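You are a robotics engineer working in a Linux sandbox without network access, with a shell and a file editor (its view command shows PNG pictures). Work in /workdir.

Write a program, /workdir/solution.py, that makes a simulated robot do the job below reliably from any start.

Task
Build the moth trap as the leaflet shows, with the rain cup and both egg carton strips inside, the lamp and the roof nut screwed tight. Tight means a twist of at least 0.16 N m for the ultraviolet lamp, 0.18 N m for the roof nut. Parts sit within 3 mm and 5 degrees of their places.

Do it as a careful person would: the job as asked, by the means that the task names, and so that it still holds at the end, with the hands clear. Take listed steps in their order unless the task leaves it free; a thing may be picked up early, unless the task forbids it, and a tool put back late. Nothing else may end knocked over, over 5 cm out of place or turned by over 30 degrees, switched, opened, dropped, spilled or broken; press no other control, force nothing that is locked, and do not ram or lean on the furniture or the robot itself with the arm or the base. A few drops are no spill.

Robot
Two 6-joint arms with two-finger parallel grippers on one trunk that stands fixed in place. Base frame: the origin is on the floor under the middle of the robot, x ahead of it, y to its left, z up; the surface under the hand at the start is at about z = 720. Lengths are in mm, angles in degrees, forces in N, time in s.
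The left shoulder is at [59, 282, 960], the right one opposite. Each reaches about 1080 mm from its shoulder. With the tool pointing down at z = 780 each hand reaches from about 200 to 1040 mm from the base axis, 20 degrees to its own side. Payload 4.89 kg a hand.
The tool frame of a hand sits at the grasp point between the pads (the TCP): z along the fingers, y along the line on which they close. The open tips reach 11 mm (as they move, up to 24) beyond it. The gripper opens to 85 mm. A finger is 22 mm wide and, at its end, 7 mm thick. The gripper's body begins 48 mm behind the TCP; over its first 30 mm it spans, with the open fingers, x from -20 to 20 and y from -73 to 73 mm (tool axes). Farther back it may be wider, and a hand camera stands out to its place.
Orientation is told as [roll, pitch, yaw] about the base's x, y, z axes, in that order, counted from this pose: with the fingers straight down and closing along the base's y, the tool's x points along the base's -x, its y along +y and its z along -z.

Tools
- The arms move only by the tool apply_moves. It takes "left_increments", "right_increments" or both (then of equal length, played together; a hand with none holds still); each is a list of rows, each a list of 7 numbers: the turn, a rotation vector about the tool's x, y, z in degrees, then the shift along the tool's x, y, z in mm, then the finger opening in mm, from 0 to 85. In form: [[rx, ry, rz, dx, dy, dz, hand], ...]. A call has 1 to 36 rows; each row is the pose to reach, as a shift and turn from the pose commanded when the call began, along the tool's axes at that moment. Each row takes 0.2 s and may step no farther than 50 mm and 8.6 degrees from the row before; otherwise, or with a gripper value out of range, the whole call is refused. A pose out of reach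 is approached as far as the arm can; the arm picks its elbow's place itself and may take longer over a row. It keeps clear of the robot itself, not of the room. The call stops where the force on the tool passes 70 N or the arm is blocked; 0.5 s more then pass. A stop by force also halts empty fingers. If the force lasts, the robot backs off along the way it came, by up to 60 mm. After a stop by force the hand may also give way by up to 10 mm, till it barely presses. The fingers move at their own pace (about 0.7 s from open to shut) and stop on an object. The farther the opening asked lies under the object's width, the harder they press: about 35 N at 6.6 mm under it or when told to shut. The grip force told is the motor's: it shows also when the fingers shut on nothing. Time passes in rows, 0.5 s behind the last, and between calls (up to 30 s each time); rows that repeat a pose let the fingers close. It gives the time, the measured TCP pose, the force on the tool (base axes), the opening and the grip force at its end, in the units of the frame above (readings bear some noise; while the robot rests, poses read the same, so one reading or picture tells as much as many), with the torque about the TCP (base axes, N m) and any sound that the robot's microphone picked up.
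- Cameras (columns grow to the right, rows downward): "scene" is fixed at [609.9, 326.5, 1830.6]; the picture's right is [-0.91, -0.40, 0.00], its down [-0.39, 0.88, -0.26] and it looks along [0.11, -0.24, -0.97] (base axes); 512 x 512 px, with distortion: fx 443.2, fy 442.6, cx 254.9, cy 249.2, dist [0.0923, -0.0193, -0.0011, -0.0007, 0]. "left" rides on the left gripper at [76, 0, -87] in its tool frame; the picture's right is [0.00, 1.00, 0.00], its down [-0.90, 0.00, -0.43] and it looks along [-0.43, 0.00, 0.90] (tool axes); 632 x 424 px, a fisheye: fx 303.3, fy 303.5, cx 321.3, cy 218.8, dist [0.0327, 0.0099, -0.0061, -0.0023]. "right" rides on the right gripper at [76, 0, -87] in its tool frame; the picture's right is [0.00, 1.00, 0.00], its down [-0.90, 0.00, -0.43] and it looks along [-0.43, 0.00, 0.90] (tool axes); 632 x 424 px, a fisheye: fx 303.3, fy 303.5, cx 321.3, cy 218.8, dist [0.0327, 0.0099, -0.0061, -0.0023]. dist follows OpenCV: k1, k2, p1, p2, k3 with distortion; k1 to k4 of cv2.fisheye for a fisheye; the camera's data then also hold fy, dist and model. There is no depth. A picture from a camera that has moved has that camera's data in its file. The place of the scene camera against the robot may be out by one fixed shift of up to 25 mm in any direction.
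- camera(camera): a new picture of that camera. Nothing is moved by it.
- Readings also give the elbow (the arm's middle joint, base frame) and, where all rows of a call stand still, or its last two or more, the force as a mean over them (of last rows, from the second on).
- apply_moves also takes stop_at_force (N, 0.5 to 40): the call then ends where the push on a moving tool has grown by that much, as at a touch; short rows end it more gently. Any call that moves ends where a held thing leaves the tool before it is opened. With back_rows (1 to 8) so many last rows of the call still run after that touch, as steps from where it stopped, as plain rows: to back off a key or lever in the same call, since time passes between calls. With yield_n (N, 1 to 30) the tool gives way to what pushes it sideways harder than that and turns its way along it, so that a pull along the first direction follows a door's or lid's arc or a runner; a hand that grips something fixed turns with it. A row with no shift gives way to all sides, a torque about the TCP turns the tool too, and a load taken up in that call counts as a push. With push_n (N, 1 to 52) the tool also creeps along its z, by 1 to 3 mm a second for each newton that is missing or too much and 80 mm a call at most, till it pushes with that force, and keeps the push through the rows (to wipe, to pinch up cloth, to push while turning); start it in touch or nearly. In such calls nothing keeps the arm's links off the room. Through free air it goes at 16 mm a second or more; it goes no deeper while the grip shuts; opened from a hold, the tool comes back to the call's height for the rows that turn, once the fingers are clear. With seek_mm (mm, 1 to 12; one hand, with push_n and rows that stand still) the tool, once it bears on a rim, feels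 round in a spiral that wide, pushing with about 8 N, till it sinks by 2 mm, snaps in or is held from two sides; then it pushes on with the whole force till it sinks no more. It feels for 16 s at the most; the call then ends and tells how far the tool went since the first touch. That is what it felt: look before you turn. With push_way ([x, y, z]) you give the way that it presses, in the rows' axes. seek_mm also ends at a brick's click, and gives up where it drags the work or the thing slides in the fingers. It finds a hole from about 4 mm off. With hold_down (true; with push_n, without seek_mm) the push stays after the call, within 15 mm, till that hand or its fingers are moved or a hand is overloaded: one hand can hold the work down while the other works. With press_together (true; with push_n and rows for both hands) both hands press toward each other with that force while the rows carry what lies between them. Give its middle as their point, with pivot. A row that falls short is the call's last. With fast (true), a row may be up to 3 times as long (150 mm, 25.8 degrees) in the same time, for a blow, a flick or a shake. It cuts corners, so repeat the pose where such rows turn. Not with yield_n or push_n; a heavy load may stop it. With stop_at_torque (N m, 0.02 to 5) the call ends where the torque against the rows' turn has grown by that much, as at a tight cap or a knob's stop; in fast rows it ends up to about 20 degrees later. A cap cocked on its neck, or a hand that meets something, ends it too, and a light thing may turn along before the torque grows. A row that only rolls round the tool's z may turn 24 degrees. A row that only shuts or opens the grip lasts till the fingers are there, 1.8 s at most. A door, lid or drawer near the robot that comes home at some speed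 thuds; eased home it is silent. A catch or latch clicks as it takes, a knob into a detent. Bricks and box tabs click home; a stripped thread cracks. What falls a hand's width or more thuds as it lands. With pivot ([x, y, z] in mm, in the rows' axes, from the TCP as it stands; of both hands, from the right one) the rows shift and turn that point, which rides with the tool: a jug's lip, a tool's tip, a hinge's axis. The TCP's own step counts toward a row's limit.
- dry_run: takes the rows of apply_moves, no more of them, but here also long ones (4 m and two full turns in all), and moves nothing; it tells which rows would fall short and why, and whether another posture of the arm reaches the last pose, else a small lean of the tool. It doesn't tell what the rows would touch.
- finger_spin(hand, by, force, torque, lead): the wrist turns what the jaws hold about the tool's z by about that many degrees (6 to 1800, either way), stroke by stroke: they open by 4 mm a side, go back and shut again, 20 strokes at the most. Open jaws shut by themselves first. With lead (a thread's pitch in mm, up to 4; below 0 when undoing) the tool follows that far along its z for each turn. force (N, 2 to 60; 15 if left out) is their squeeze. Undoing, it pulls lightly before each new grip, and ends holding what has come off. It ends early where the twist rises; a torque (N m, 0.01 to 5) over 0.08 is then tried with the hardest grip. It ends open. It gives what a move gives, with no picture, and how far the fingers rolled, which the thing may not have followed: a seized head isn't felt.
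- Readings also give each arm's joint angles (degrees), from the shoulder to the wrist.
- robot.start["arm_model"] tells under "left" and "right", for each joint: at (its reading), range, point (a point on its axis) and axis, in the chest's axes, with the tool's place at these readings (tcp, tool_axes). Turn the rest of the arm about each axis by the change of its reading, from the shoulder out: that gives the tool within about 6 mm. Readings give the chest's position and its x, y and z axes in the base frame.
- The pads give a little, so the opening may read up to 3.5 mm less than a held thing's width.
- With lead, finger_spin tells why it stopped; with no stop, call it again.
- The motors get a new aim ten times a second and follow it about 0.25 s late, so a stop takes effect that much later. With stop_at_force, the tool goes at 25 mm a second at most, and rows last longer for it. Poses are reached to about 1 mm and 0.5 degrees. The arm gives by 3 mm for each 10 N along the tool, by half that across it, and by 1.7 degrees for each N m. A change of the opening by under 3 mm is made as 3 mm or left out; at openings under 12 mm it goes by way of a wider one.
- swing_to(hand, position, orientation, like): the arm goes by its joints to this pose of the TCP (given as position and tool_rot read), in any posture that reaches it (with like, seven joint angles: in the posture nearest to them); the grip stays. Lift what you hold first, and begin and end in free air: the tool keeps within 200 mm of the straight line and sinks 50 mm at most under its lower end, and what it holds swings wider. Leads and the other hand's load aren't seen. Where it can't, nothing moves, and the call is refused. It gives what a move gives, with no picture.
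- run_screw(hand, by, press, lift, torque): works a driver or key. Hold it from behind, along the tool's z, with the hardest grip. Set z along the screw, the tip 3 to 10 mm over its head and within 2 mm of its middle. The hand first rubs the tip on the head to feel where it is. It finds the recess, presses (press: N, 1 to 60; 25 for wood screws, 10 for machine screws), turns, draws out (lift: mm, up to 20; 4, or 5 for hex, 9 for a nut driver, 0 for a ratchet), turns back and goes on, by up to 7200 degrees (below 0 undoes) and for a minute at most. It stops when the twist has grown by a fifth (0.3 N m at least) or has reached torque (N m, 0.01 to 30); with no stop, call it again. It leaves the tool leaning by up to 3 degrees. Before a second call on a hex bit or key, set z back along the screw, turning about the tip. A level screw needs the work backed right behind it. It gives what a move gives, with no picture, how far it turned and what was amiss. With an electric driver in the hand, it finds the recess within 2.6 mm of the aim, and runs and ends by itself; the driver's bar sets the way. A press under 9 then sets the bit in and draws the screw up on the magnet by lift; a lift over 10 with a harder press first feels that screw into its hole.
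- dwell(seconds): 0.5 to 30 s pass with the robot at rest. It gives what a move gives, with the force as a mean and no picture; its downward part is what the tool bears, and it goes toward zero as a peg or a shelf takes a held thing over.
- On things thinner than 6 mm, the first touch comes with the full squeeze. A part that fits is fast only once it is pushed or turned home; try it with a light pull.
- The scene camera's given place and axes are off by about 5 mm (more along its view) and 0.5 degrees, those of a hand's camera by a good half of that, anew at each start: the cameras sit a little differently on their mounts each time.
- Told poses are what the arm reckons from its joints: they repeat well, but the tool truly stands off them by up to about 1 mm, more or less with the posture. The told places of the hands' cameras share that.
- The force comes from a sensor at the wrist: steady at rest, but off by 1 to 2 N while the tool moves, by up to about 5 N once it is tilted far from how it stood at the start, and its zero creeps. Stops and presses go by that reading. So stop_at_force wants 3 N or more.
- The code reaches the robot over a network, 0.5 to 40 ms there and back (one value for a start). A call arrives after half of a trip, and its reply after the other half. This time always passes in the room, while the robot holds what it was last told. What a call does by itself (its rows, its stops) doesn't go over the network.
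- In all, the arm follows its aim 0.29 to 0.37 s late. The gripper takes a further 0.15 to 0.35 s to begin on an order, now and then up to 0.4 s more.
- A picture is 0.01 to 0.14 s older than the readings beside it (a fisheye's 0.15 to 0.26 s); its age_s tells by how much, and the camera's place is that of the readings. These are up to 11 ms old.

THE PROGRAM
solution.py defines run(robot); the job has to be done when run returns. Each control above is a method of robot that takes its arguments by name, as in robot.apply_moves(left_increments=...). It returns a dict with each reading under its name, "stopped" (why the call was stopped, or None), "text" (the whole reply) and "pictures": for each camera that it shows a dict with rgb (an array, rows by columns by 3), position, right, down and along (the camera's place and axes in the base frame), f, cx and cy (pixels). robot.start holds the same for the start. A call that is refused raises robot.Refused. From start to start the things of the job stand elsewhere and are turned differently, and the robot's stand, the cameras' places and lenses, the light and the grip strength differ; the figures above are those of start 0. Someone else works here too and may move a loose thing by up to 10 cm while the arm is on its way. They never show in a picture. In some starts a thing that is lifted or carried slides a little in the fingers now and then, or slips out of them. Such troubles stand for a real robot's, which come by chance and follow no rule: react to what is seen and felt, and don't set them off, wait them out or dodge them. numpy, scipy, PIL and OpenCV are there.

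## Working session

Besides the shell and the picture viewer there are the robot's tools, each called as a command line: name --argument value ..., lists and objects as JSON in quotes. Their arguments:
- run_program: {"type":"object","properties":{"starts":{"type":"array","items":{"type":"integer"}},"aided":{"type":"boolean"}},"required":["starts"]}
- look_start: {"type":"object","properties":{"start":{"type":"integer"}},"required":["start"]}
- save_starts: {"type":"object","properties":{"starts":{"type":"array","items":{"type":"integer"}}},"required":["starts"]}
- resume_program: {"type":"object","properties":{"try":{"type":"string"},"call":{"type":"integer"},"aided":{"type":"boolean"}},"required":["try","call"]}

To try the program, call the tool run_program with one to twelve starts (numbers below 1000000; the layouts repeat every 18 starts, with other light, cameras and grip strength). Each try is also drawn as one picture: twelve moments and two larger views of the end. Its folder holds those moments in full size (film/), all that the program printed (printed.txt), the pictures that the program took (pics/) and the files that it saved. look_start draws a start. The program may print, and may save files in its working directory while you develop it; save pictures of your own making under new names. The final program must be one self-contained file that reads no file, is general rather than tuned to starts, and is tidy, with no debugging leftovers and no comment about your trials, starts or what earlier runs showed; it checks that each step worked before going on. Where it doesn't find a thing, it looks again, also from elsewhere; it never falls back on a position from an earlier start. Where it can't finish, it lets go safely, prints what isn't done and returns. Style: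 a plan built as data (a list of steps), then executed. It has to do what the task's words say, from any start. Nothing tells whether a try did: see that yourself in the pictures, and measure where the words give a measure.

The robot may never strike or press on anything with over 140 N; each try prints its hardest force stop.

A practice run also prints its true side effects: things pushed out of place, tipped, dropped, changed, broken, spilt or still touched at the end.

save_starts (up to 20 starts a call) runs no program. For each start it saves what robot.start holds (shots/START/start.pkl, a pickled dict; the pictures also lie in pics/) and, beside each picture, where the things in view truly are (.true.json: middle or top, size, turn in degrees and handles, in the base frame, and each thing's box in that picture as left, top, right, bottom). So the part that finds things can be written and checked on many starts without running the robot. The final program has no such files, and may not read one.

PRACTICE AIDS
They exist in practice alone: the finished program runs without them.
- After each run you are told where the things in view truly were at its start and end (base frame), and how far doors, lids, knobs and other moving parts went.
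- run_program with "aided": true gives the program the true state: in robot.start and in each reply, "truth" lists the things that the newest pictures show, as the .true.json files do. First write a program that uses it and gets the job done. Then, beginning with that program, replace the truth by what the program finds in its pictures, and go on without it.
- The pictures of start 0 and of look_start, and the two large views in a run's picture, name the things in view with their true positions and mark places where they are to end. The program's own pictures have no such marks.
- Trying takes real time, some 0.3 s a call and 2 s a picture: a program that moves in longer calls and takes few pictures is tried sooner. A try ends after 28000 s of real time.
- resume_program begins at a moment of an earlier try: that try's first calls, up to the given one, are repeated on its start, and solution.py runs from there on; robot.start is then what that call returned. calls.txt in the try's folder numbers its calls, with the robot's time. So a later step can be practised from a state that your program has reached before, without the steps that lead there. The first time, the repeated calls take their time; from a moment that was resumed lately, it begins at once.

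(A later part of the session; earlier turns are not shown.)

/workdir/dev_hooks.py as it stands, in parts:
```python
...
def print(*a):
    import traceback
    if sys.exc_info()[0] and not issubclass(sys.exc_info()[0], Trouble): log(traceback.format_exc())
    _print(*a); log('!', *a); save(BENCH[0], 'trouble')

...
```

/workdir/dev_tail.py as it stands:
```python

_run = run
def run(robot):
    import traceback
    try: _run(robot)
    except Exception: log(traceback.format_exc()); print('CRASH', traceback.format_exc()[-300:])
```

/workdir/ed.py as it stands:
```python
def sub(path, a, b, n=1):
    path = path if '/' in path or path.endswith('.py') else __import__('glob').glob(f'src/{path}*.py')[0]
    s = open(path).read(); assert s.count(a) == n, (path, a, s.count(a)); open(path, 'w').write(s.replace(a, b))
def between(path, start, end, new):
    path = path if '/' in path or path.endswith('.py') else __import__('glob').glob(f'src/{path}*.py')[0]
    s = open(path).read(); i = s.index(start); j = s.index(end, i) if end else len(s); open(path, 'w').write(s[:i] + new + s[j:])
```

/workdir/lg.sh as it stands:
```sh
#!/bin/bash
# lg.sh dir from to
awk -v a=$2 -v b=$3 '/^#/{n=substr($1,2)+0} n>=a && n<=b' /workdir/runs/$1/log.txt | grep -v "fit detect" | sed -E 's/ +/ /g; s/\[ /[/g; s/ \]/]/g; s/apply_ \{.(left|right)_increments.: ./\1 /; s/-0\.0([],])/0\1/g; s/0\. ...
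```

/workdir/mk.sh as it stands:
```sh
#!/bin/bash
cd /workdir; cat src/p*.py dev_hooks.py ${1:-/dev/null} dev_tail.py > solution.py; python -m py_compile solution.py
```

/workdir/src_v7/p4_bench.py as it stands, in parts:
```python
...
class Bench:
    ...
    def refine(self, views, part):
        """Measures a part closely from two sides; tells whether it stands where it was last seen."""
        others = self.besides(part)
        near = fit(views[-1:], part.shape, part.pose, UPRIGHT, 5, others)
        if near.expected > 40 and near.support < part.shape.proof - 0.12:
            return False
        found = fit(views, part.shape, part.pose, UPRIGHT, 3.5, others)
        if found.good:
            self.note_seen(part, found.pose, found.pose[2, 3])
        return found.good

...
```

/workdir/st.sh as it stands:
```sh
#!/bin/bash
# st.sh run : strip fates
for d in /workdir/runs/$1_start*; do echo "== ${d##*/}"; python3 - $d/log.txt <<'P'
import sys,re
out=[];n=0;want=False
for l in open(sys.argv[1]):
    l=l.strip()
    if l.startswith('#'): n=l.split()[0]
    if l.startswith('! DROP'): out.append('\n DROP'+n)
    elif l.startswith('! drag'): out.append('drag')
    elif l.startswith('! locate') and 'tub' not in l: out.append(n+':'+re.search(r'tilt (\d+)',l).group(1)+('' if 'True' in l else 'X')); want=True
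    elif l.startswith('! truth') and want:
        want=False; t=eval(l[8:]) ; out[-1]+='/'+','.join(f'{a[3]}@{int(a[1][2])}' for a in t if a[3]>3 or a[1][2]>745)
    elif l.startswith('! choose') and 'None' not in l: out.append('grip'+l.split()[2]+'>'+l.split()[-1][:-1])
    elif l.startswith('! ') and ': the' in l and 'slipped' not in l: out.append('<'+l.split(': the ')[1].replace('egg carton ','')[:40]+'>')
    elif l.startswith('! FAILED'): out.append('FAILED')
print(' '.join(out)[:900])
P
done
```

run_program --starts '[51,59,50,57]' --aided true

```text
start 51: the program ran to its end; ended at 671 s after 317 calls; force stops 0; side effects: none; picture: runs/039_start51/film.png
truly, at the start (base frame, mm): moth trap tub middle [835.0, 176.0, 757.0], turned 96.0 degrees; egg carton strip middle [782.0, -79.0, 740.0], turned 62.0 degrees; egg carton strip middle [790.0, -253.0, 740.0], turned 93.0 degrees; rain cup middle [697.0, -140.0, 737.0], turned 91.0 degrees; funnel lid middle [838.0, 399.0, 748.0], turned -178.0 degrees; vane middle [674.0, 553.0, 774.0], turned -87.0 degrees; vane middle [676.0, 511.0, 774.0], turned -87.0 degrees; vane middle [679.0, 469.0, 774.0], turned -87.0 degrees; vane middle [681.0, 427.0, 774.0], turned -87.0 degrees; rain roof middle [932.0, -83.0, 730.0], turned 174.0 degrees; ultraviolet lamp middle [684.0, 375.0, 793.0], turned -87.0 degrees; roof nut middle [983.0, -296.0, 728.0], turned 13.0 degrees; vane rack middle [679.0, 463.0, 732.0], turned -87.0 degrees
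truly, at the end (base frame, mm): moth trap tub middle [751.0, 64.0, 757.0], turned 80.0 degrees; egg carton strip middle [801.0, 56.0, 744.0], turned 80.0 degrees; egg carton strip middle [702.0, 73.0, 744.0], turned -99.0 degrees; rain cup middle [751.0, 64.0, 741.0], turned 109.0 degrees; funnel lid middle [838.0, 399.0, 748.0], turned -178.0 degrees; vane middle [674.0, 553.0, 774.0], turned -87.0 degrees; vane middle [676.0, 511.0, 774.0], turned -87.0 degrees; vane middle [679.0, 469.0, 774.0], turned -87.0 degrees; vane middle [681.0, 427.0, 774.0], turned -87.0 degrees; rain roof middle [932.0, -83.0, 730.0], turned 174.0 degrees; ultraviolet lamp middle [684.0, 375.0, 793.0], turned -87.0 degrees; roof nut middle [983.0, -296.0, 728.0], turned 13.0 degrees; vane rack middle [679.0, 463.0, 732.0], turned -87.0 degrees
lay egg carton strip 1 in its fence: the egg carton strip slipped out of the fingers
lay egg carton strip 1 in its fence: the egg carton strip slipped out of the fingers
lay egg carton strip 1 in its fence: the egg carton strip slipped out of the fingers

start 59: the program ran to its end; ended at 536 s after 258 calls; force stops 0; side effects: none; picture: runs/039_start59/film.png
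truly, at the start (base frame, mm): moth trap tub middle [876.0, 148.0, 757.0], turned -127.0 degrees; egg carton strip middle [972.0, -155.0, 740.0], turned 49.0 degrees; egg carton strip middle [711.0, -335.0, 740.0], turned 51.0 degrees; rain cup middle [614.0, -25.0, 737.0], turned 68.0 degrees; funnel lid middle [851.0, 514.0, 748.0], turned -56.0 degrees; vane middle [650.0, 558.0, 774.0], turned -94.0 degrees; vane middle [647.0, 516.0, 774.0], turned -94.0 degrees; vane middle [643.0, 475.0, 774.0], turned -94.0 degrees; vane middle [640.0, 433.0, 774.0], turned -94.0 degrees; rain roof middle [810.0, -80.0, 730.0], turned -90.0 degrees; ultraviolet lamp middle [636.0, 381.0, 793.0], turned -94.0 degrees; roof nut middle [946.0, -58.0, 728.0], turned 112.0 degrees; vane rack middle [643.0, 469.0, 732.0], turned -94.0 degrees
truly, at the end (base frame, mm): moth trap tub middle [714.0, 109.0, 757.0], turned -157.0 degrees; egg carton strip middle [735.0, 63.0, 744.0], turned -157.0 degrees; egg carton strip middle [695.0, 154.0, 744.0], turned 23.0 degrees; rain cup middle [715.0, 110.0, 741.0], turned 60.0 degrees; funnel lid middle [851.0, 514.0, 748.0], turned -56.0 degrees; vane middle [650.0, 558.0, 774.0], turned -94.0 degrees; vane middle [647.0, 516.0, 774.0], turned -94.0 degrees; vane middle [643.0, 475.0, 774.0], turned -94.0 degrees; vane middle [640.0, 433.0, 774.0], turned -94.0 degrees; rain roof middle [810.0, -80.0, 730.0], turned -90.0 degrees; ultraviolet lamp middle [636.0, 381.0, 793.0], turned -94.0 degrees; roof nut middle [946.0, -58.0, 728.0], turned 112.0 degrees; vane rack middle [643.0, 469.0, 732.0], turned -94.0 degrees
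lay egg carton strip 1 in its fence: the egg carton strip slipped out of the fingers
lay egg carton strip 1 in its fence: the egg carton strip slipped out of the fingers
lay egg carton strip 1 in its fence: the egg carton strip slipped out of the fingers

start 50: the program ran to its end; ended at 634 s after 285 calls; force stops 0; side effects: none; picture: runs/039_start50/film.png
truly, at the start (base frame, mm): moth trap tub middle [841.0, 78.0, 757.0], turned 154.0 degrees; egg carton strip middle [663.0, 123.0, 740.0], turned -99.0 degrees; egg carton strip middle [764.0, -351.0, 740.0], turned 145.0 degrees; rain cup middle [681.0, -121.0, 737.0], turned 144.0 degrees; funnel lid middle [995.0, 425.0, 748.0], turned -113.0 degrees; vane middle [768.0, 516.0, 774.0], turned -107.0 degrees; vane middle [756.0, 476.0, 774.0], turned -107.0 degrees; vane middle [743.0, 436.0, 774.0], turned -107.0 degrees; vane middle [730.0, 396.0, 774.0], turned -107.0 degrees; rain roof middle [876.0, -156.0, 730.0], turned -104.0 degrees; ultraviolet lamp middle [715.0, 346.0, 793.0], turned -107.0 degrees; roof nut middle [899.0, -292.0, 728.0], turned 163.0 degrees; vane rack middle [741.0, 430.0, 732.0], turned -107.0 degrees
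truly, at the end (base frame, mm): moth trap tub middle [775.0, 21.0, 757.0], turned 139.0 degrees; egg carton strip middle [808.0, 59.0, 744.0], turned -42.0 degrees; egg carton strip middle [743.0, -16.0, 744.0], turned 139.0 degrees; rain cup middle [775.0, 21.0, 741.0], turned 162.0 degrees; funnel lid middle [995.0, 425.0, 748.0], turned -113.0 degrees; vane middle [768.0, 516.0, 774.0], turned -107.0 degrees; vane middle [756.0, 476.0, 774.0], turned -107.0 degrees; vane middle [743.0, 436.0, 774.0], turned -107.0 degrees; vane middle [730.0, 396.0, 774.0], turned -107.0 degrees; rain roof middle [876.0, -156.0, 730.0], turned -104.0 degrees; ultraviolet lamp middle [715.0, 346.0, 793.0], turned -107.0 degrees; roof nut middle [899.0, -292.0, 728.0], turned 163.0 degrees; vane rack middle [741.0, 430.0, 732.0], turned -107.0 degrees
lay egg carton strip 1 in its fence: the egg carton strip slipped out of the fingers
lay egg carton strip 1 in its fence: the egg carton strip slipped out of the fingers
lay egg carton strip 2 in its fence: the egg carton strip slipped out of the fingers

start 57: the program ran to its end; ended at 795 s after 353 calls; force stops 0; side effects: none; picture: runs/039_start57/film.png
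truly, at the start (base frame, mm): moth trap tub middle [893.0, -28.0, 757.0], turned 21.0 degrees; egg carton strip middle [738.0, -120.0, 740.0], turned -85.0 degrees; egg carton strip middle [745.0, -420.0, 740.0], turned 132.0 degrees; rain cup middle [880.0, -448.0, 737.0], turned 152.0 degrees; funnel lid middle [896.0, 374.0, 748.0], turned -67.0 degrees; vane middle [693.0, 369.0, 774.0], turned -87.0 degrees; vane middle [696.0, 327.0, 774.0], turned -87.0 degrees; vane middle [698.0, 285.0, 774.0], turned -87.0 degrees; vane middle [701.0, 243.0, 774.0], turned -87.0 degrees; rain roof middle [925.0, -283.0, 730.0], turned -179.0 degrees; ultraviolet lamp middle [704.0, 191.0, 793.0], turned -87.0 degrees; roof nut middle [804.0, -219.0, 728.0], turned -125.0 degrees; vane rack middle [699.0, 279.0, 732.0], turned -87.0 degrees
truly, at the end (base frame, mm): moth trap tub middle [778.0, -28.0, 757.0], turned 53.0 degrees; egg carton strip middle [739.0, 2.0, 744.0], turned -127.0 degrees; egg carton strip middle [817.0, -58.0, 744.0], turned 53.0 degrees; rain cup middle [778.0, -28.0, 741.0], turned -155.0 degrees; funnel lid middle [896.0, 374.0, 748.0], turned -67.0 degrees; vane middle [693.0, 369.0, 774.0], turned -87.0 degrees; vane middle [696.0, 327.0, 774.0], turned -87.0 degrees; vane middle [698.0, 285.0, 774.0], turned -87.0 degrees; vane middle [701.0, 243.0, 774.0], turned -87.0 degrees; rain roof middle [926.0, -283.0, 730.0], turned -179.0 degrees; ultraviolet lamp middle [704.0, 191.0, 793.0], turned -87.0 degrees; roof nut middle [804.0, -219.0, 728.0], turned -125.0 degrees; vane rack middle [699.0, 279.0, 732.0], turned -87.0 degrees
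lay egg carton strip 1 in its fence: the egg carton strip slipped out of the fingers
lay egg carton strip 2 in its fence: the egg carton strip slipped out of the fingers
lay egg carton strip 2 in its fence: the egg carton strip slipped out of the fingers
```

```bash
cd /workdir && ./st.sh 039; for d in 51 59 50 57; do grep -c "stopped in" runs/039_start$d/log.txt; done
```

```text
== 039_start50

 DROP#80 #90:4/4@748 grip26>0 #115:0/ 
 DROP#127 #137:97/97@773 grip56>83 #162:107/107@734 grip26>0 #185:0/ 
 DROP#221 #231:31/30@768 grip26>0 #256:0/
== 039_start51

 DROP#108 #118:1/0@814 grip26>0 #141:0/ 
 DROP#153 #162:120/121@741 grip56>60 #187:102/107@734 grip26>0 #214:0/ 
 DROP#228 #236:8/8@751 grip26>0 #259:0/
== 039_start57

 DROP#99 #109:23/23@797 grip26>0 #134:0/ 
 DROP#190 #198:107/107@734 grip26>90 #221:103/107@734 grip26>0 #244:0/ 
 DROP#256 #264:117/118@741 grip56>63 #287:107/107@734 grip26>0 #310:0/
== 039_start59

 DROP#83 #91:0/ 
 DROP#103 #113:1/0@751 grip26>0 #138:0/ 
 DROP#150 #160:1/0@751 grip26>0 #185:0/
8
6
7
11
```

```bash
cd /workdir && cat body_early.py; echo ------; cat body_inject.py; ./mk.sh body_early.py
```

```text
CHANCE = {CUP: .3, STRIP: .25, LID: .3}
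RNG, DUE, DONE, MOVES = [], [None], set(), [2]
def rng(b):
    if not RNG: RNG.append(np.random.default_rng(int(abs(b.hands[0].lens.error).sum() * 1e5)))
    return RNG[0]
def mislead(b, part, where):
    if MOVES[0] and part.shape in (TUB, CUP, STRIP, LID) and (part.shape is TUB or not part.fitted) and rng(b).random() < (0.22 if part.shape is TUB else 0.08):
        MOVES[0] -= 1; r, a = rng(b).uniform(25, 100), rng(b).uniform(0, 6.28)
        b.shift_part(part, shift(r * math.cos(a), r * math.sin(a)) @ part.pose @ turn(z=rng(b).uniform(-15, 15)))
        log('! MISLEAD', where, part.shape.name, round(r))
_ldo = Bench.look_down_on
def ldo(self, hand, part, tool, aside=0.0):
    mislead(self, part, 'high'); return _ldo(self, hand, part, tool, aside)
Bench.look_down_on = ldo
_refine = Bench.refine
def refine(self, views, part):
    mislead(self, part, 'low'); return _refine(self, views, part)
Bench.refine = refine
_lift = lift
def lift(hand, height):
    DUE[0] = None
    _lift(hand, height)
    if not hand.load.fallen and len(DONE) < 2 and rng(BENCH[0]).random() < CHANCE.get(hand.load.shape, 0):
        DUE[0] = int(RNG[0].integers(0, 22)); DONE.add(CALLS[0])
_letgo = let_go
def let_go(hand, part):
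    DUE[0] = None; _letgo(hand, part)
_play = Hand.play
def play(self, poses, **options):
    if DUE[0] is None or not self.load or options: return _play(self, poses, **options)
    if DUE[0] >= len(poses):
        DUE[0] -= len(poses) + 2; DUE[0] = max(0, DUE[0]); return _play(self, poses)
    k, DUE[0] = DUE[0], None
    poses = (poses + [poses[-1]] * 4)[:min(36, k + 4)]
    rows = [[*map(float, s[3:]), *map(float, s[:3]), float(self.opening)] for s in (six_of(inverse(self.pose) @ p) for p in poses)]
    for r in rows[k:]: r[6] = min(85., self.gap + 12)
    log('! DROP', self.load.shape.name, (poses[min(k + 2, len(poses) - 1)] @ self.grasp)[:3, 3].round())
    return self.call('apply_moves', **{self.side + '_increments': rows})
Hand.play = play

def run(robot):
    b = Bench(robot)
    for step in make_plan()[:7]:
        if not carry_out(b, step, recover):
            print('FAILED', step[0]); break
    carry_out(b, ('clear', withdraw), unload)
------

CHANCE = {CUP: .15, STRIP: .1, LID: .15, LAMP: .3, VANE: .5, ROOF: .3, NUT: .5}
RNG, DUE, DONE = [], [None], set()
_fetch = fetch
def fetch(b, seat):
    if not RNG: RNG.append(np.random.default_rng(int(abs(b.hands[0].lens.error).sum() * 1e5)))
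    DUE[0] = None
    hand = _fetch(b, seat)
    if id(seat) not in DONE and RNG[0].random() < CHANCE[seat.shape]:
        DUE[0] = int(RNG[0].integers(0, 22))
    DONE.add(id(seat))
    return hand
_play = Hand.play
def play(self, poses, **options):
    if DUE[0] is None or not self.load or options: return _play(self, poses, **options)
    if DUE[0] >= len(poses):
        DUE[0] -= len(poses) + 2; DUE[0] = max(0, DUE[0]); return _play(self, poses)
    k, DUE[0] = DUE[0], None
    poses = (poses + [poses[-1]] * 4)[:min(36, k + 4)]
    rows = [[*map(float, s[3:]), *map(float, s[:3]), float(self.opening)] for s in (six_of(inverse(self.pose) @ p) for p in poses)]
    for r in rows[k:]: r[6] = min(85., self.gap + 12)
    log('! DROP', self.load.shape.name, (poses[min(k + 2, len(poses) - 1)] @ self.grasp)[:3, 3].round())
    return self.call('apply_moves', **{self.side + '_increments': rows})
Hand.play = play

ATTEMPTS = 5
def run(robot):
    b = Bench(robot)
    for step in make_plan():
        if not carry_out(b, step, recover):
            print('FAILED', step[0])
            if 'vane' not in step[0]: break
            carry_out(b, ('clear', withdraw), unload); b.parts = [p for p in b.parts if not p.lost]
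    carry_out(b, ('clear', withdraw), unload)
```

```bash
cd /workdir && cat runs/03[469]*/log.txt runs/03[012]*/log.txt | grep "fit refine1" | awk '{split($4,a,"[s/]"); print $3,a[2],a[3]}' | python3 -c "
import sys,collections,numpy as np
D=collections.defaultdict(list)
for l in sys.stdin:
    n,s,c=l.split(); D[n].append((float(s),int(c)))
for n,v in D.items(): v.sort(); print(n,len(v),[f'{a}/{b}' for a,b in v[:12]],np.median([a for a,b in v]))
"; cat runs/03[469]*/log.txt | grep "fit refine1 strip" | awk '{print $4}' | sort | head -8 | tr '\n' ' '
```

```text
tub 167 ['0.06/8', '0.09/6', '0.11/9', '0.26/14', '0.49/46', '0.52/48', '0.53/49', '0.54/50', '0.54/51', '0.58/54', '0.58/54', '0.61/57'] 0.98
strip 126 ['0.1/15', '0.12/17', '0.15/16', '0.15/20', '0.26/35', '0.36/49', '0.42/58', '0.54/73', '0.56/76', '0.56/78', '0.57/78', '0.57/79'] 0.72
cup 46 ['0.0/0', '0.0/0', '0.04/3', '0.06/5', '0.86/70', '0.88/71', '0.88/71', '0.88/71', '0.89/72', '0.89/72', '0.9/73', '0.9/73'] 0.93
lid 60 ['0.86/222', '0.88/196', '0.88/251', '0.89/125', '0.89/220', '0.89/226', '0.9/223', '0.9/228', '0.9/256', '0.9/261', '0.9/262', '0.91/211'] 0.94
lamp 31 ['0.71/89', '0.74/96', '0.74/96', '0.75/94', '0.76/93', '0.77/96', '0.77/99', '0.78/101', '0.79/99', '0.79/99', '0.79/102', '0.8/103'] 0.81
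vane 54 ['0.49/38', '0.64/50', '0.65/51', '0.7/39', '0.7/42', '0.72/44', '0.72/56', '0.73/41', '0.79/44', '0.79/46', '0.82/59', '0.84/47'] 0.96
roof 21 ['0.76/102', '0.77/101', '0.79/104', '0.8/105', '0.8/108', '0.81/110', '0.86/136', '0.87/143', '0.88/141', '0.89/144', '0.91/147', '0.91/148'] 0.91
nut 14 ['0.89/49', '0.91/50', '0.91/50', '0.91/50', '0.91/50', '0.91/50', '0.93/51', '0.93/51', '0.93/51', '0.93/51', '0.95/52', '0.95/52'] 0.93
s0.12/17 s0.15/20 s0.54/73 s0.56/76 s0.57/78 s0.57/79 s0.58/90 s0.59/80 
```

run_program --starts '[64,65,66,67,68,69]' --aided true

```text
start 64: the program ran to its end; ended at 475 s after 265 calls; force stops 0; side effects: none; picture: runs/040_start64/film.png
truly, at the start (base frame, mm): moth trap tub middle [817.0, 61.0, 757.0], turned -157.0 degrees; egg carton strip middle [636.0, 35.0, 740.0], turned -72.0 degrees; egg carton strip middle [774.0, -390.0, 740.0], turned -2.0 degrees; rain cup middle [642.0, -282.0, 737.0], turned 83.0 degrees; funnel lid middle [969.0, 347.0, 748.0], turned 131.0 degrees; vane middle [700.0, 420.0, 774.0], turned -108.0 degrees; vane middle [687.0, 380.0, 774.0], turned -108.0 degrees; vane middle [674.0, 340.0, 774.0], turned -108.0 degrees; vane middle [661.0, 300.0, 774.0], turned -108.0 degrees; rain roof middle [810.0, -180.0, 730.0], turned -90.0 degrees; ultraviolet lamp middle [646.0, 250.0, 793.0], turned -108.0 degrees; roof nut middle [663.0, -175.0, 728.0], turned -57.0 degrees; vane rack middle [672.0, 334.0, 732.0], turned -108.0 degrees
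truly, at the end (base frame, mm): moth trap tub middle [746.0, 50.0, 757.0], turned -172.0 degrees; egg carton strip middle [753.0, 1.0, 744.0], turned 8.0 degrees; egg carton strip middle [739.0, 100.0, 744.0], turned -172.0 degrees; rain cup middle [745.0, 50.0, 741.0], turned 120.0 degrees; funnel lid middle [747.0, 50.0, 796.0], turned 98.0 degrees; vane middle [700.0, 420.0, 774.0], turned -108.0 degrees; vane middle [687.0, 380.0, 774.0], turned -108.0 degrees; vane middle [674.0, 340.0, 774.0], turned -108.0 degrees; vane middle [661.0, 300.0, 774.0], turned -108.0 degrees; rain roof middle [810.0, -180.0, 730.0], turned -90.0 degrees; ultraviolet lamp middle [646.0, 250.0, 793.0], turned -108.0 degrees; roof nut middle [663.0, -175.0, 728.0], turned -57.0 degrees; vane rack middle [672.0, 334.0, 732.0], turned -108.0 degrees
set the rain cup on its peg: the tub is not where it was
lay egg carton strip 1 in its fence: the egg carton strip slipped out of the fingers
lay egg carton strip 1 in its fence: the tub has been moved
press the funnel lid on: the funnel lid slipped out of the fingers

start 65: the program ran to its end; ended at 533 s after 266 calls; force stops 0; side effects: none; picture: runs/040_start65/film.png
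truly, at the start (base frame, mm): moth trap tub middle [858.0, 113.0, 757.0], turned 46.0 degrees; egg carton strip middle [655.0, -15.0, 740.0], turned -41.0 degrees; egg carton strip middle [674.0, -210.0, 740.0], turned 160.0 degrees; rain cup middle [777.0, -247.0, 737.0], turned 28.0 degrees; funnel lid middle [868.0, 450.0, 748.0], turned 108.0 degrees; vane middle [673.0, 473.0, 774.0], turned -90.0 degrees; vane middle [673.0, 431.0, 774.0], turned -90.0 degrees; vane middle [674.0, 389.0, 774.0], turned -90.0 degrees; vane middle [674.0, 347.0, 774.0], turned -90.0 degrees; rain roof middle [943.0, -141.0, 730.0], turned 14.0 degrees; ultraviolet lamp middle [674.0, 295.0, 793.0], turned -90.0 degrees; roof nut middle [763.0, -101.0, 728.0], turned -40.0 degrees; vane rack middle [674.0, 383.0, 732.0], turned -90.0 degrees
truly, at the end (base frame, mm): moth trap tub middle [715.0, 110.0, 757.0], turned 46.0 degrees; egg carton strip middle [752.0, 76.0, 744.0], turned -134.0 degrees; egg carton strip middle [680.0, 145.0, 744.0], turned -134.0 degrees; rain cup middle [715.0, 110.0, 741.0], turned -22.0 degrees; funnel lid middle [715.0, 110.0, 796.0], turned 46.0 degrees; vane middle [673.0, 473.0, 774.0], turned -90.0 degrees; vane middle [673.0, 431.0, 774.0], turned -90.0 degrees; vane middle [674.0, 389.0, 774.0], turned -90.0 degrees; vane middle [674.0, 347.0, 774.0], turned -90.0 degrees; rain roof middle [943.0, -141.0, 730.0], turned 14.0 degrees; ultraviolet lamp middle [674.0, 295.0, 793.0], turned -90.0 degrees; roof nut middle [763.0, -101.0, 728.0], turned -40.0 degrees; vane rack middle [674.0, 383.0, 732.0], turned -90.0 degrees
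set the rain cup on its peg: the rain cup slipped out of the fingers
set the rain cup on its peg: the rain cup slipped out of the fingers
lay egg carton strip 1 in its fence: the egg carton strip slipped out of the fingers

start 66: the program ran to its end; ended at 422 s after 229 calls; force stops 0; side effects: none; picture: runs/040_start66/film.png
truly, at the start (base frame, mm): moth trap tub middle [694.0, 74.0, 757.0], turned -174.0 degrees; egg carton strip middle [902.0, 78.0, 740.0], turned -57.0 degrees; egg carton strip middle [646.0, -230.0, 740.0], turned 77.0 degrees; rain cup middle [884.0, -358.0, 737.0], turned -94.0 degrees; funnel lid middle [910.0, 316.0, 748.0], turned 69.0 degrees; vane middle [719.0, 447.0, 774.0], turned -106.0 degrees; vane middle [708.0, 407.0, 774.0], turned -106.0 degrees; vane middle [696.0, 367.0, 774.0], turned -106.0 degrees; vane middle [684.0, 326.0, 774.0], turned -106.0 degrees; rain roof middle [842.0, -211.0, 730.0], turned -140.0 degrees; ultraviolet lamp middle [670.0, 276.0, 793.0], turned -106.0 degrees; roof nut middle [847.0, -60.0, 728.0], turned -29.0 degrees; vane rack middle [694.0, 361.0, 732.0], turned -106.0 degrees
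truly, at the end (base frame, mm): moth trap tub middle [694.0, 74.0, 757.0], turned -174.0 degrees; egg carton strip middle [689.0, 124.0, 744.0], turned -174.0 degrees; rain cup middle [694.0, 75.0, 741.0], turned -54.0 degrees; funnel lid middle [695.0, 74.0, 796.0], turned 96.0 degrees; vane middle [719.0, 448.0, 774.0], turned -106.0 degrees; vane middle [708.0, 407.0, 774.0], turned -106.0 degrees; vane middle [695.0, 367.0, 774.0], turned -106.0 degrees; vane middle [684.0, 327.0, 774.0], turned -106.0 degrees; rain roof middle [842.0, -211.0, 730.0], turned -140.0 degrees; ultraviolet lamp middle [670.0, 277.0, 793.0], turned -106.0 degrees; roof nut middle [847.0, -60.0, 728.0], turned -29.0 degrees; vane rack middle [694.0, 361.0, 732.0], turned -106.0 degrees
set the rain cup on its peg: the rain cup does not keep still
press the funnel lid on: the funnel lid slipped out of the fingers

start 67: the program ran to its end; ended at 354 s after 198 calls; force stops 0; side effects: none; picture: runs/040_start67/film.png
truly, at the start (base frame, mm): moth trap tub middle [836.0, 14.0, 757.0], turned -162.0 degrees; egg carton strip middle [624.0, -12.0, 740.0], turned 158.0 degrees; egg carton strip middle [660.0, -411.0, 740.0], turned 65.0 degrees; rain cup middle [864.0, -367.0, 737.0], turned -89.0 degrees; funnel lid middle [836.0, 361.0, 748.0], turned 86.0 degrees; vane middle [585.0, 342.0, 774.0], turned -72.0 degrees; vane middle [598.0, 302.0, 774.0], turned -72.0 degrees; vane middle [611.0, 262.0, 774.0], turned -72.0 degrees; vane middle [624.0, 222.0, 774.0], turned -72.0 degrees; rain roof middle [804.0, -199.0, 730.0], turned -90.0 degrees; ultraviolet lamp middle [640.0, 173.0, 793.0], turned -72.0 degrees; roof nut middle [817.0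, -424.0, 728.0], turned 42.0 degrees; vane rack middle [613.0, 256.0, 732.0], turned -72.0 degrees
truly, at the end (base frame, mm): moth trap tub middle [731.0, 20.0, 757.0], turned -162.0 degrees; egg carton strip middle [716.0, 70.0, 744.0], turned -162.0 degrees; egg carton strip middle [746.0, -27.0, 744.0], turned -162.0 degrees; rain cup middle [731.0, 21.0, 741.0], turned -72.0 degrees; funnel lid middle [731.0, 20.0, 796.0], turned 108.0 degrees; vane middle [585.0, 342.0, 774.0], turned -72.0 degrees; vane middle [598.0, 302.0, 774.0], turned -72.0 degrees; vane middle [611.0, 262.0, 774.0], turned -72.0 degrees; vane middle [624.0, 222.0, 774.0], turned -72.0 degrees; rain roof middle [804.0, -199.0, 730.0], turned -90.0 degrees; ultraviolet lamp middle [640.0, 173.0, 793.0], turned -72.0 degrees; roof nut middle [817.0, -424.0, 728.0], turned 42.0 degrees; vane rack middle [613.0, 256.0, 732.0], turned -72.0 degrees
lay egg carton strip 1 in its fence: the egg carton strip slipped out of the fingers

start 68: the program ran to its end; ended at 544 s after 288 calls; force stops 0; side effects: none; picture: runs/040_start68/film.png
truly, at the start (base frame, mm): moth trap tub middle [841.0, 78.0, 757.0], turned 154.0 degrees; egg carton strip middle [663.0, 123.0, 740.0], turned -99.0 degrees; egg carton strip middle [764.0, -351.0, 740.0], turned 145.0 degrees; rain cup middle [681.0, -121.0, 737.0], turned 144.0 degrees; funnel lid middle [995.0, 425.0, 748.0], turned -113.0 degrees; vane middle [768.0, 516.0, 774.0], turned -107.0 degrees; vane middle [756.0, 476.0, 774.0], turned -107.0 degrees; vane middle [743.0, 436.0, 774.0], turned -107.0 degrees; vane middle [730.0, 396.0, 774.0], turned -107.0 degrees; rain roof middle [876.0, -156.0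, 730.0], turned -104.0 degrees; ultraviolet lamp middle [715.0, 346.0, 793.0], turned -107.0 degrees; roof nut middle [899.0, -292.0, 728.0], turned 163.0 degrees; vane rack middle [741.0, 430.0, 732.0], turned -107.0 degrees
truly, at the end (base frame, mm): moth trap tub middle [761.0, 64.0, 757.0], turned 139.0 degrees; egg carton strip middle [794.0, 101.0, 744.0], turned -41.0 degrees; egg carton strip middle [729.0, 27.0, 744.0], turned 140.0 degrees; rain cup middle [761.0, 64.0, 741.0], turned 145.0 degrees; funnel lid middle [762.0, 64.0, 796.0], turned 139.0 degrees; vane middle [768.0, 516.0, 774.0], turned -107.0 degrees; vane middle [756.0, 476.0, 774.0], turned -107.0 degrees; vane middle [743.0, 436.0, 774.0], turned -107.0 degrees; vane middle [730.0, 396.0, 774.0], turned -107.0 degrees; rain roof middle [876.0, -156.0, 730.0], turned -104.0 degrees; ultraviolet lamp middle [715.0, 346.0, 793.0], turned -107.0 degrees; roof nut middle [899.0, -292.0, 728.0], turned 163.0 degrees; vane rack middle [741.0, 430.0, 732.0], turned -107.0 degrees
set the rain cup on its peg: the rain cup slipped out of the fingers
press the funnel lid on: the tub is not where it was
press the funnel lid on: the funnel lid slipped out of the fingers

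start 69: the program ran to its end; ended at 389 s after 223 calls; force stops 0; side effects: none; picture: runs/040_start69/film.png
truly, at the start (base frame, mm): moth trap tub middle [835.0, 176.0, 757.0], turned 96.0 degrees; egg carton strip middle [782.0, -79.0, 740.0], turned 62.0 degrees; egg carton strip middle [790.0, -253.0, 740.0], turned 93.0 degrees; rain cup middle [697.0, -140.0, 737.0], turned 91.0 degrees; funnel lid middle [838.0, 399.0, 748.0], turned -178.0 degrees; vane middle [674.0, 553.0, 774.0], turned -87.0 degrees; vane middle [676.0, 511.0, 774.0], turned -87.0 degrees; vane middle [679.0, 469.0, 774.0], turned -87.0 degrees; vane middle [681.0, 427.0, 774.0], turned -87.0 degrees; rain roof middle [932.0, -83.0, 730.0], turned 174.0 degrees; ultraviolet lamp middle [684.0, 375.0, 793.0], turned -87.0 degrees; roof nut middle [983.0, -296.0, 728.0], turned 13.0 degrees; vane rack middle [679.0, 463.0, 732.0], turned -87.0 degrees
truly, at the end (base frame, mm): moth trap tub middle [746.0, 64.0, 757.0], turned 81.0 degrees; egg carton strip middle [796.0, 57.0, 744.0], turned 80.0 degrees; egg carton strip middle [698.0, 73.0, 744.0], turned 81.0 degrees; rain cup middle [746.0, 65.0, 741.0], turned 111.0 degrees; funnel lid middle [747.0, 65.0, 796.0], turned 171.0 degrees; vane middle [674.0, 553.0, 774.0], turned -87.0 degrees; vane middle [676.0, 511.0, 774.0], turned -87.0 degrees; vane middle [679.0, 469.0, 774.0], turned -87.0 degrees; vane middle [681.0, 427.0, 774.0], turned -87.0 degrees; rain roof middle [932.0, -83.0, 730.0], turned 174.0 degrees; ultraviolet lamp middle [684.0, 375.0, 793.0], turned -87.0 degrees; roof nut middle [983.0, -296.0, 728.0], turned 13.0 degrees; vane rack middle [679.0, 463.0, 732.0],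 turned -87.0 degrees
bring the tub within reach: the tub is not where it was
press the funnel lid on: the funnel lid slipped out of the fingers
```

```bash
cd /workdir && ./lg.sh 040_start66 30 100 150 | grep -E "^!|fit " | head -30; python - <<'EOF'
from ed import *
sub('p4', "near.support < part.shape.proof - 0.12", "near.support < 0.44")
EOF
sed -i '/^ATTEMPTS = 5/d' body_inject.py; ./mk.sh body_inject.py
```

```text
 fit find_f2 fences s0.53/124 at [693.2 74.3 719.5] yaw 6.0 d[0.3 0.1 0.1 -0. -0. 0.1]
 fit find_f2 fences s0.21/48 at [692.7 74.1 719.4] yaw 95.7 d[-0. 0.2 -0. -0. -0. -0.2]
 fit refine1 cup s0.02/2 at [884.6 -357.9 719.4] yaw 0.2 d[0.7 0.3 0. -0. 0. 0.]
! MISLEAD low rain cup 68
 fit refine1 cup s0.04/1 at [960.5 -268.7 719.4] yaw -5.6 d[-0.2 0.2 -0. -0. -0. -0.]
 fit refine2 cup s0.04/4 at [962.5 -267.2 719.4] yaw -5.6 d[1.6 1.8 -0. 0. -0. -0.]
! set the rain cup on its peg: the rain cup does not keep still
 fit refine1 cup s0.95/77 at [934.3 -330.9 719.1] yaw -5.5 d[0.7 0.9 -0.3 -0. 0. 0.1]
 fit refine2 cup s0.80/130 at [934. -331.1 719.5] yaw -5.1 d[0.3 0.7 0. 0. 0. 0.5]
 fit shut_o1 cup s0.88/52 at [933.9 -331.9 720.1] yaw -5.5 d[0. -0. 0.7 0. 0. 0.]
 fit refine1 tub s0.99/77 at [693.3 74.1 719.9] yaw 6.0 d[-0.1 0.1 0.5 0. 0. -0.]
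 fit refine2 tub s0.98/177 at [693.2 74. 719.6] yaw 6.1 d[-0.2 -0.1 0.2 0. 0. -0.]
 fit refine1 strip s0.74/105 at [902.9 77.9 719.5] yaw 123.0 d[-0.2 -1.4 0.1 0. -0. -0.]
 fit refine2 strip s0.78/259 at [901.6 77.3 719.5] yaw 123.0 d[0. -0. 0. -0. -0. -0.1]
 fit shut_o1 strip s0.60/70 at [901.8 77. 720.3] yaw 122.8 d[-0. 0. 0.9 -0. 0. 0.]
! MISLEAD high egg carton strip 74
 fit refine1 strip s0.72/98 at [866. 142.4 719.8] yaw 123.2 d[-0.1 -0.9 0.4 -0. 0. 0.2]
 fit refine2 strip s0.86/238 at [865.4 141.9 720.8] yaw 123.0 d[-0.1 -0.1 1.4 -0. -0. 0.]
```

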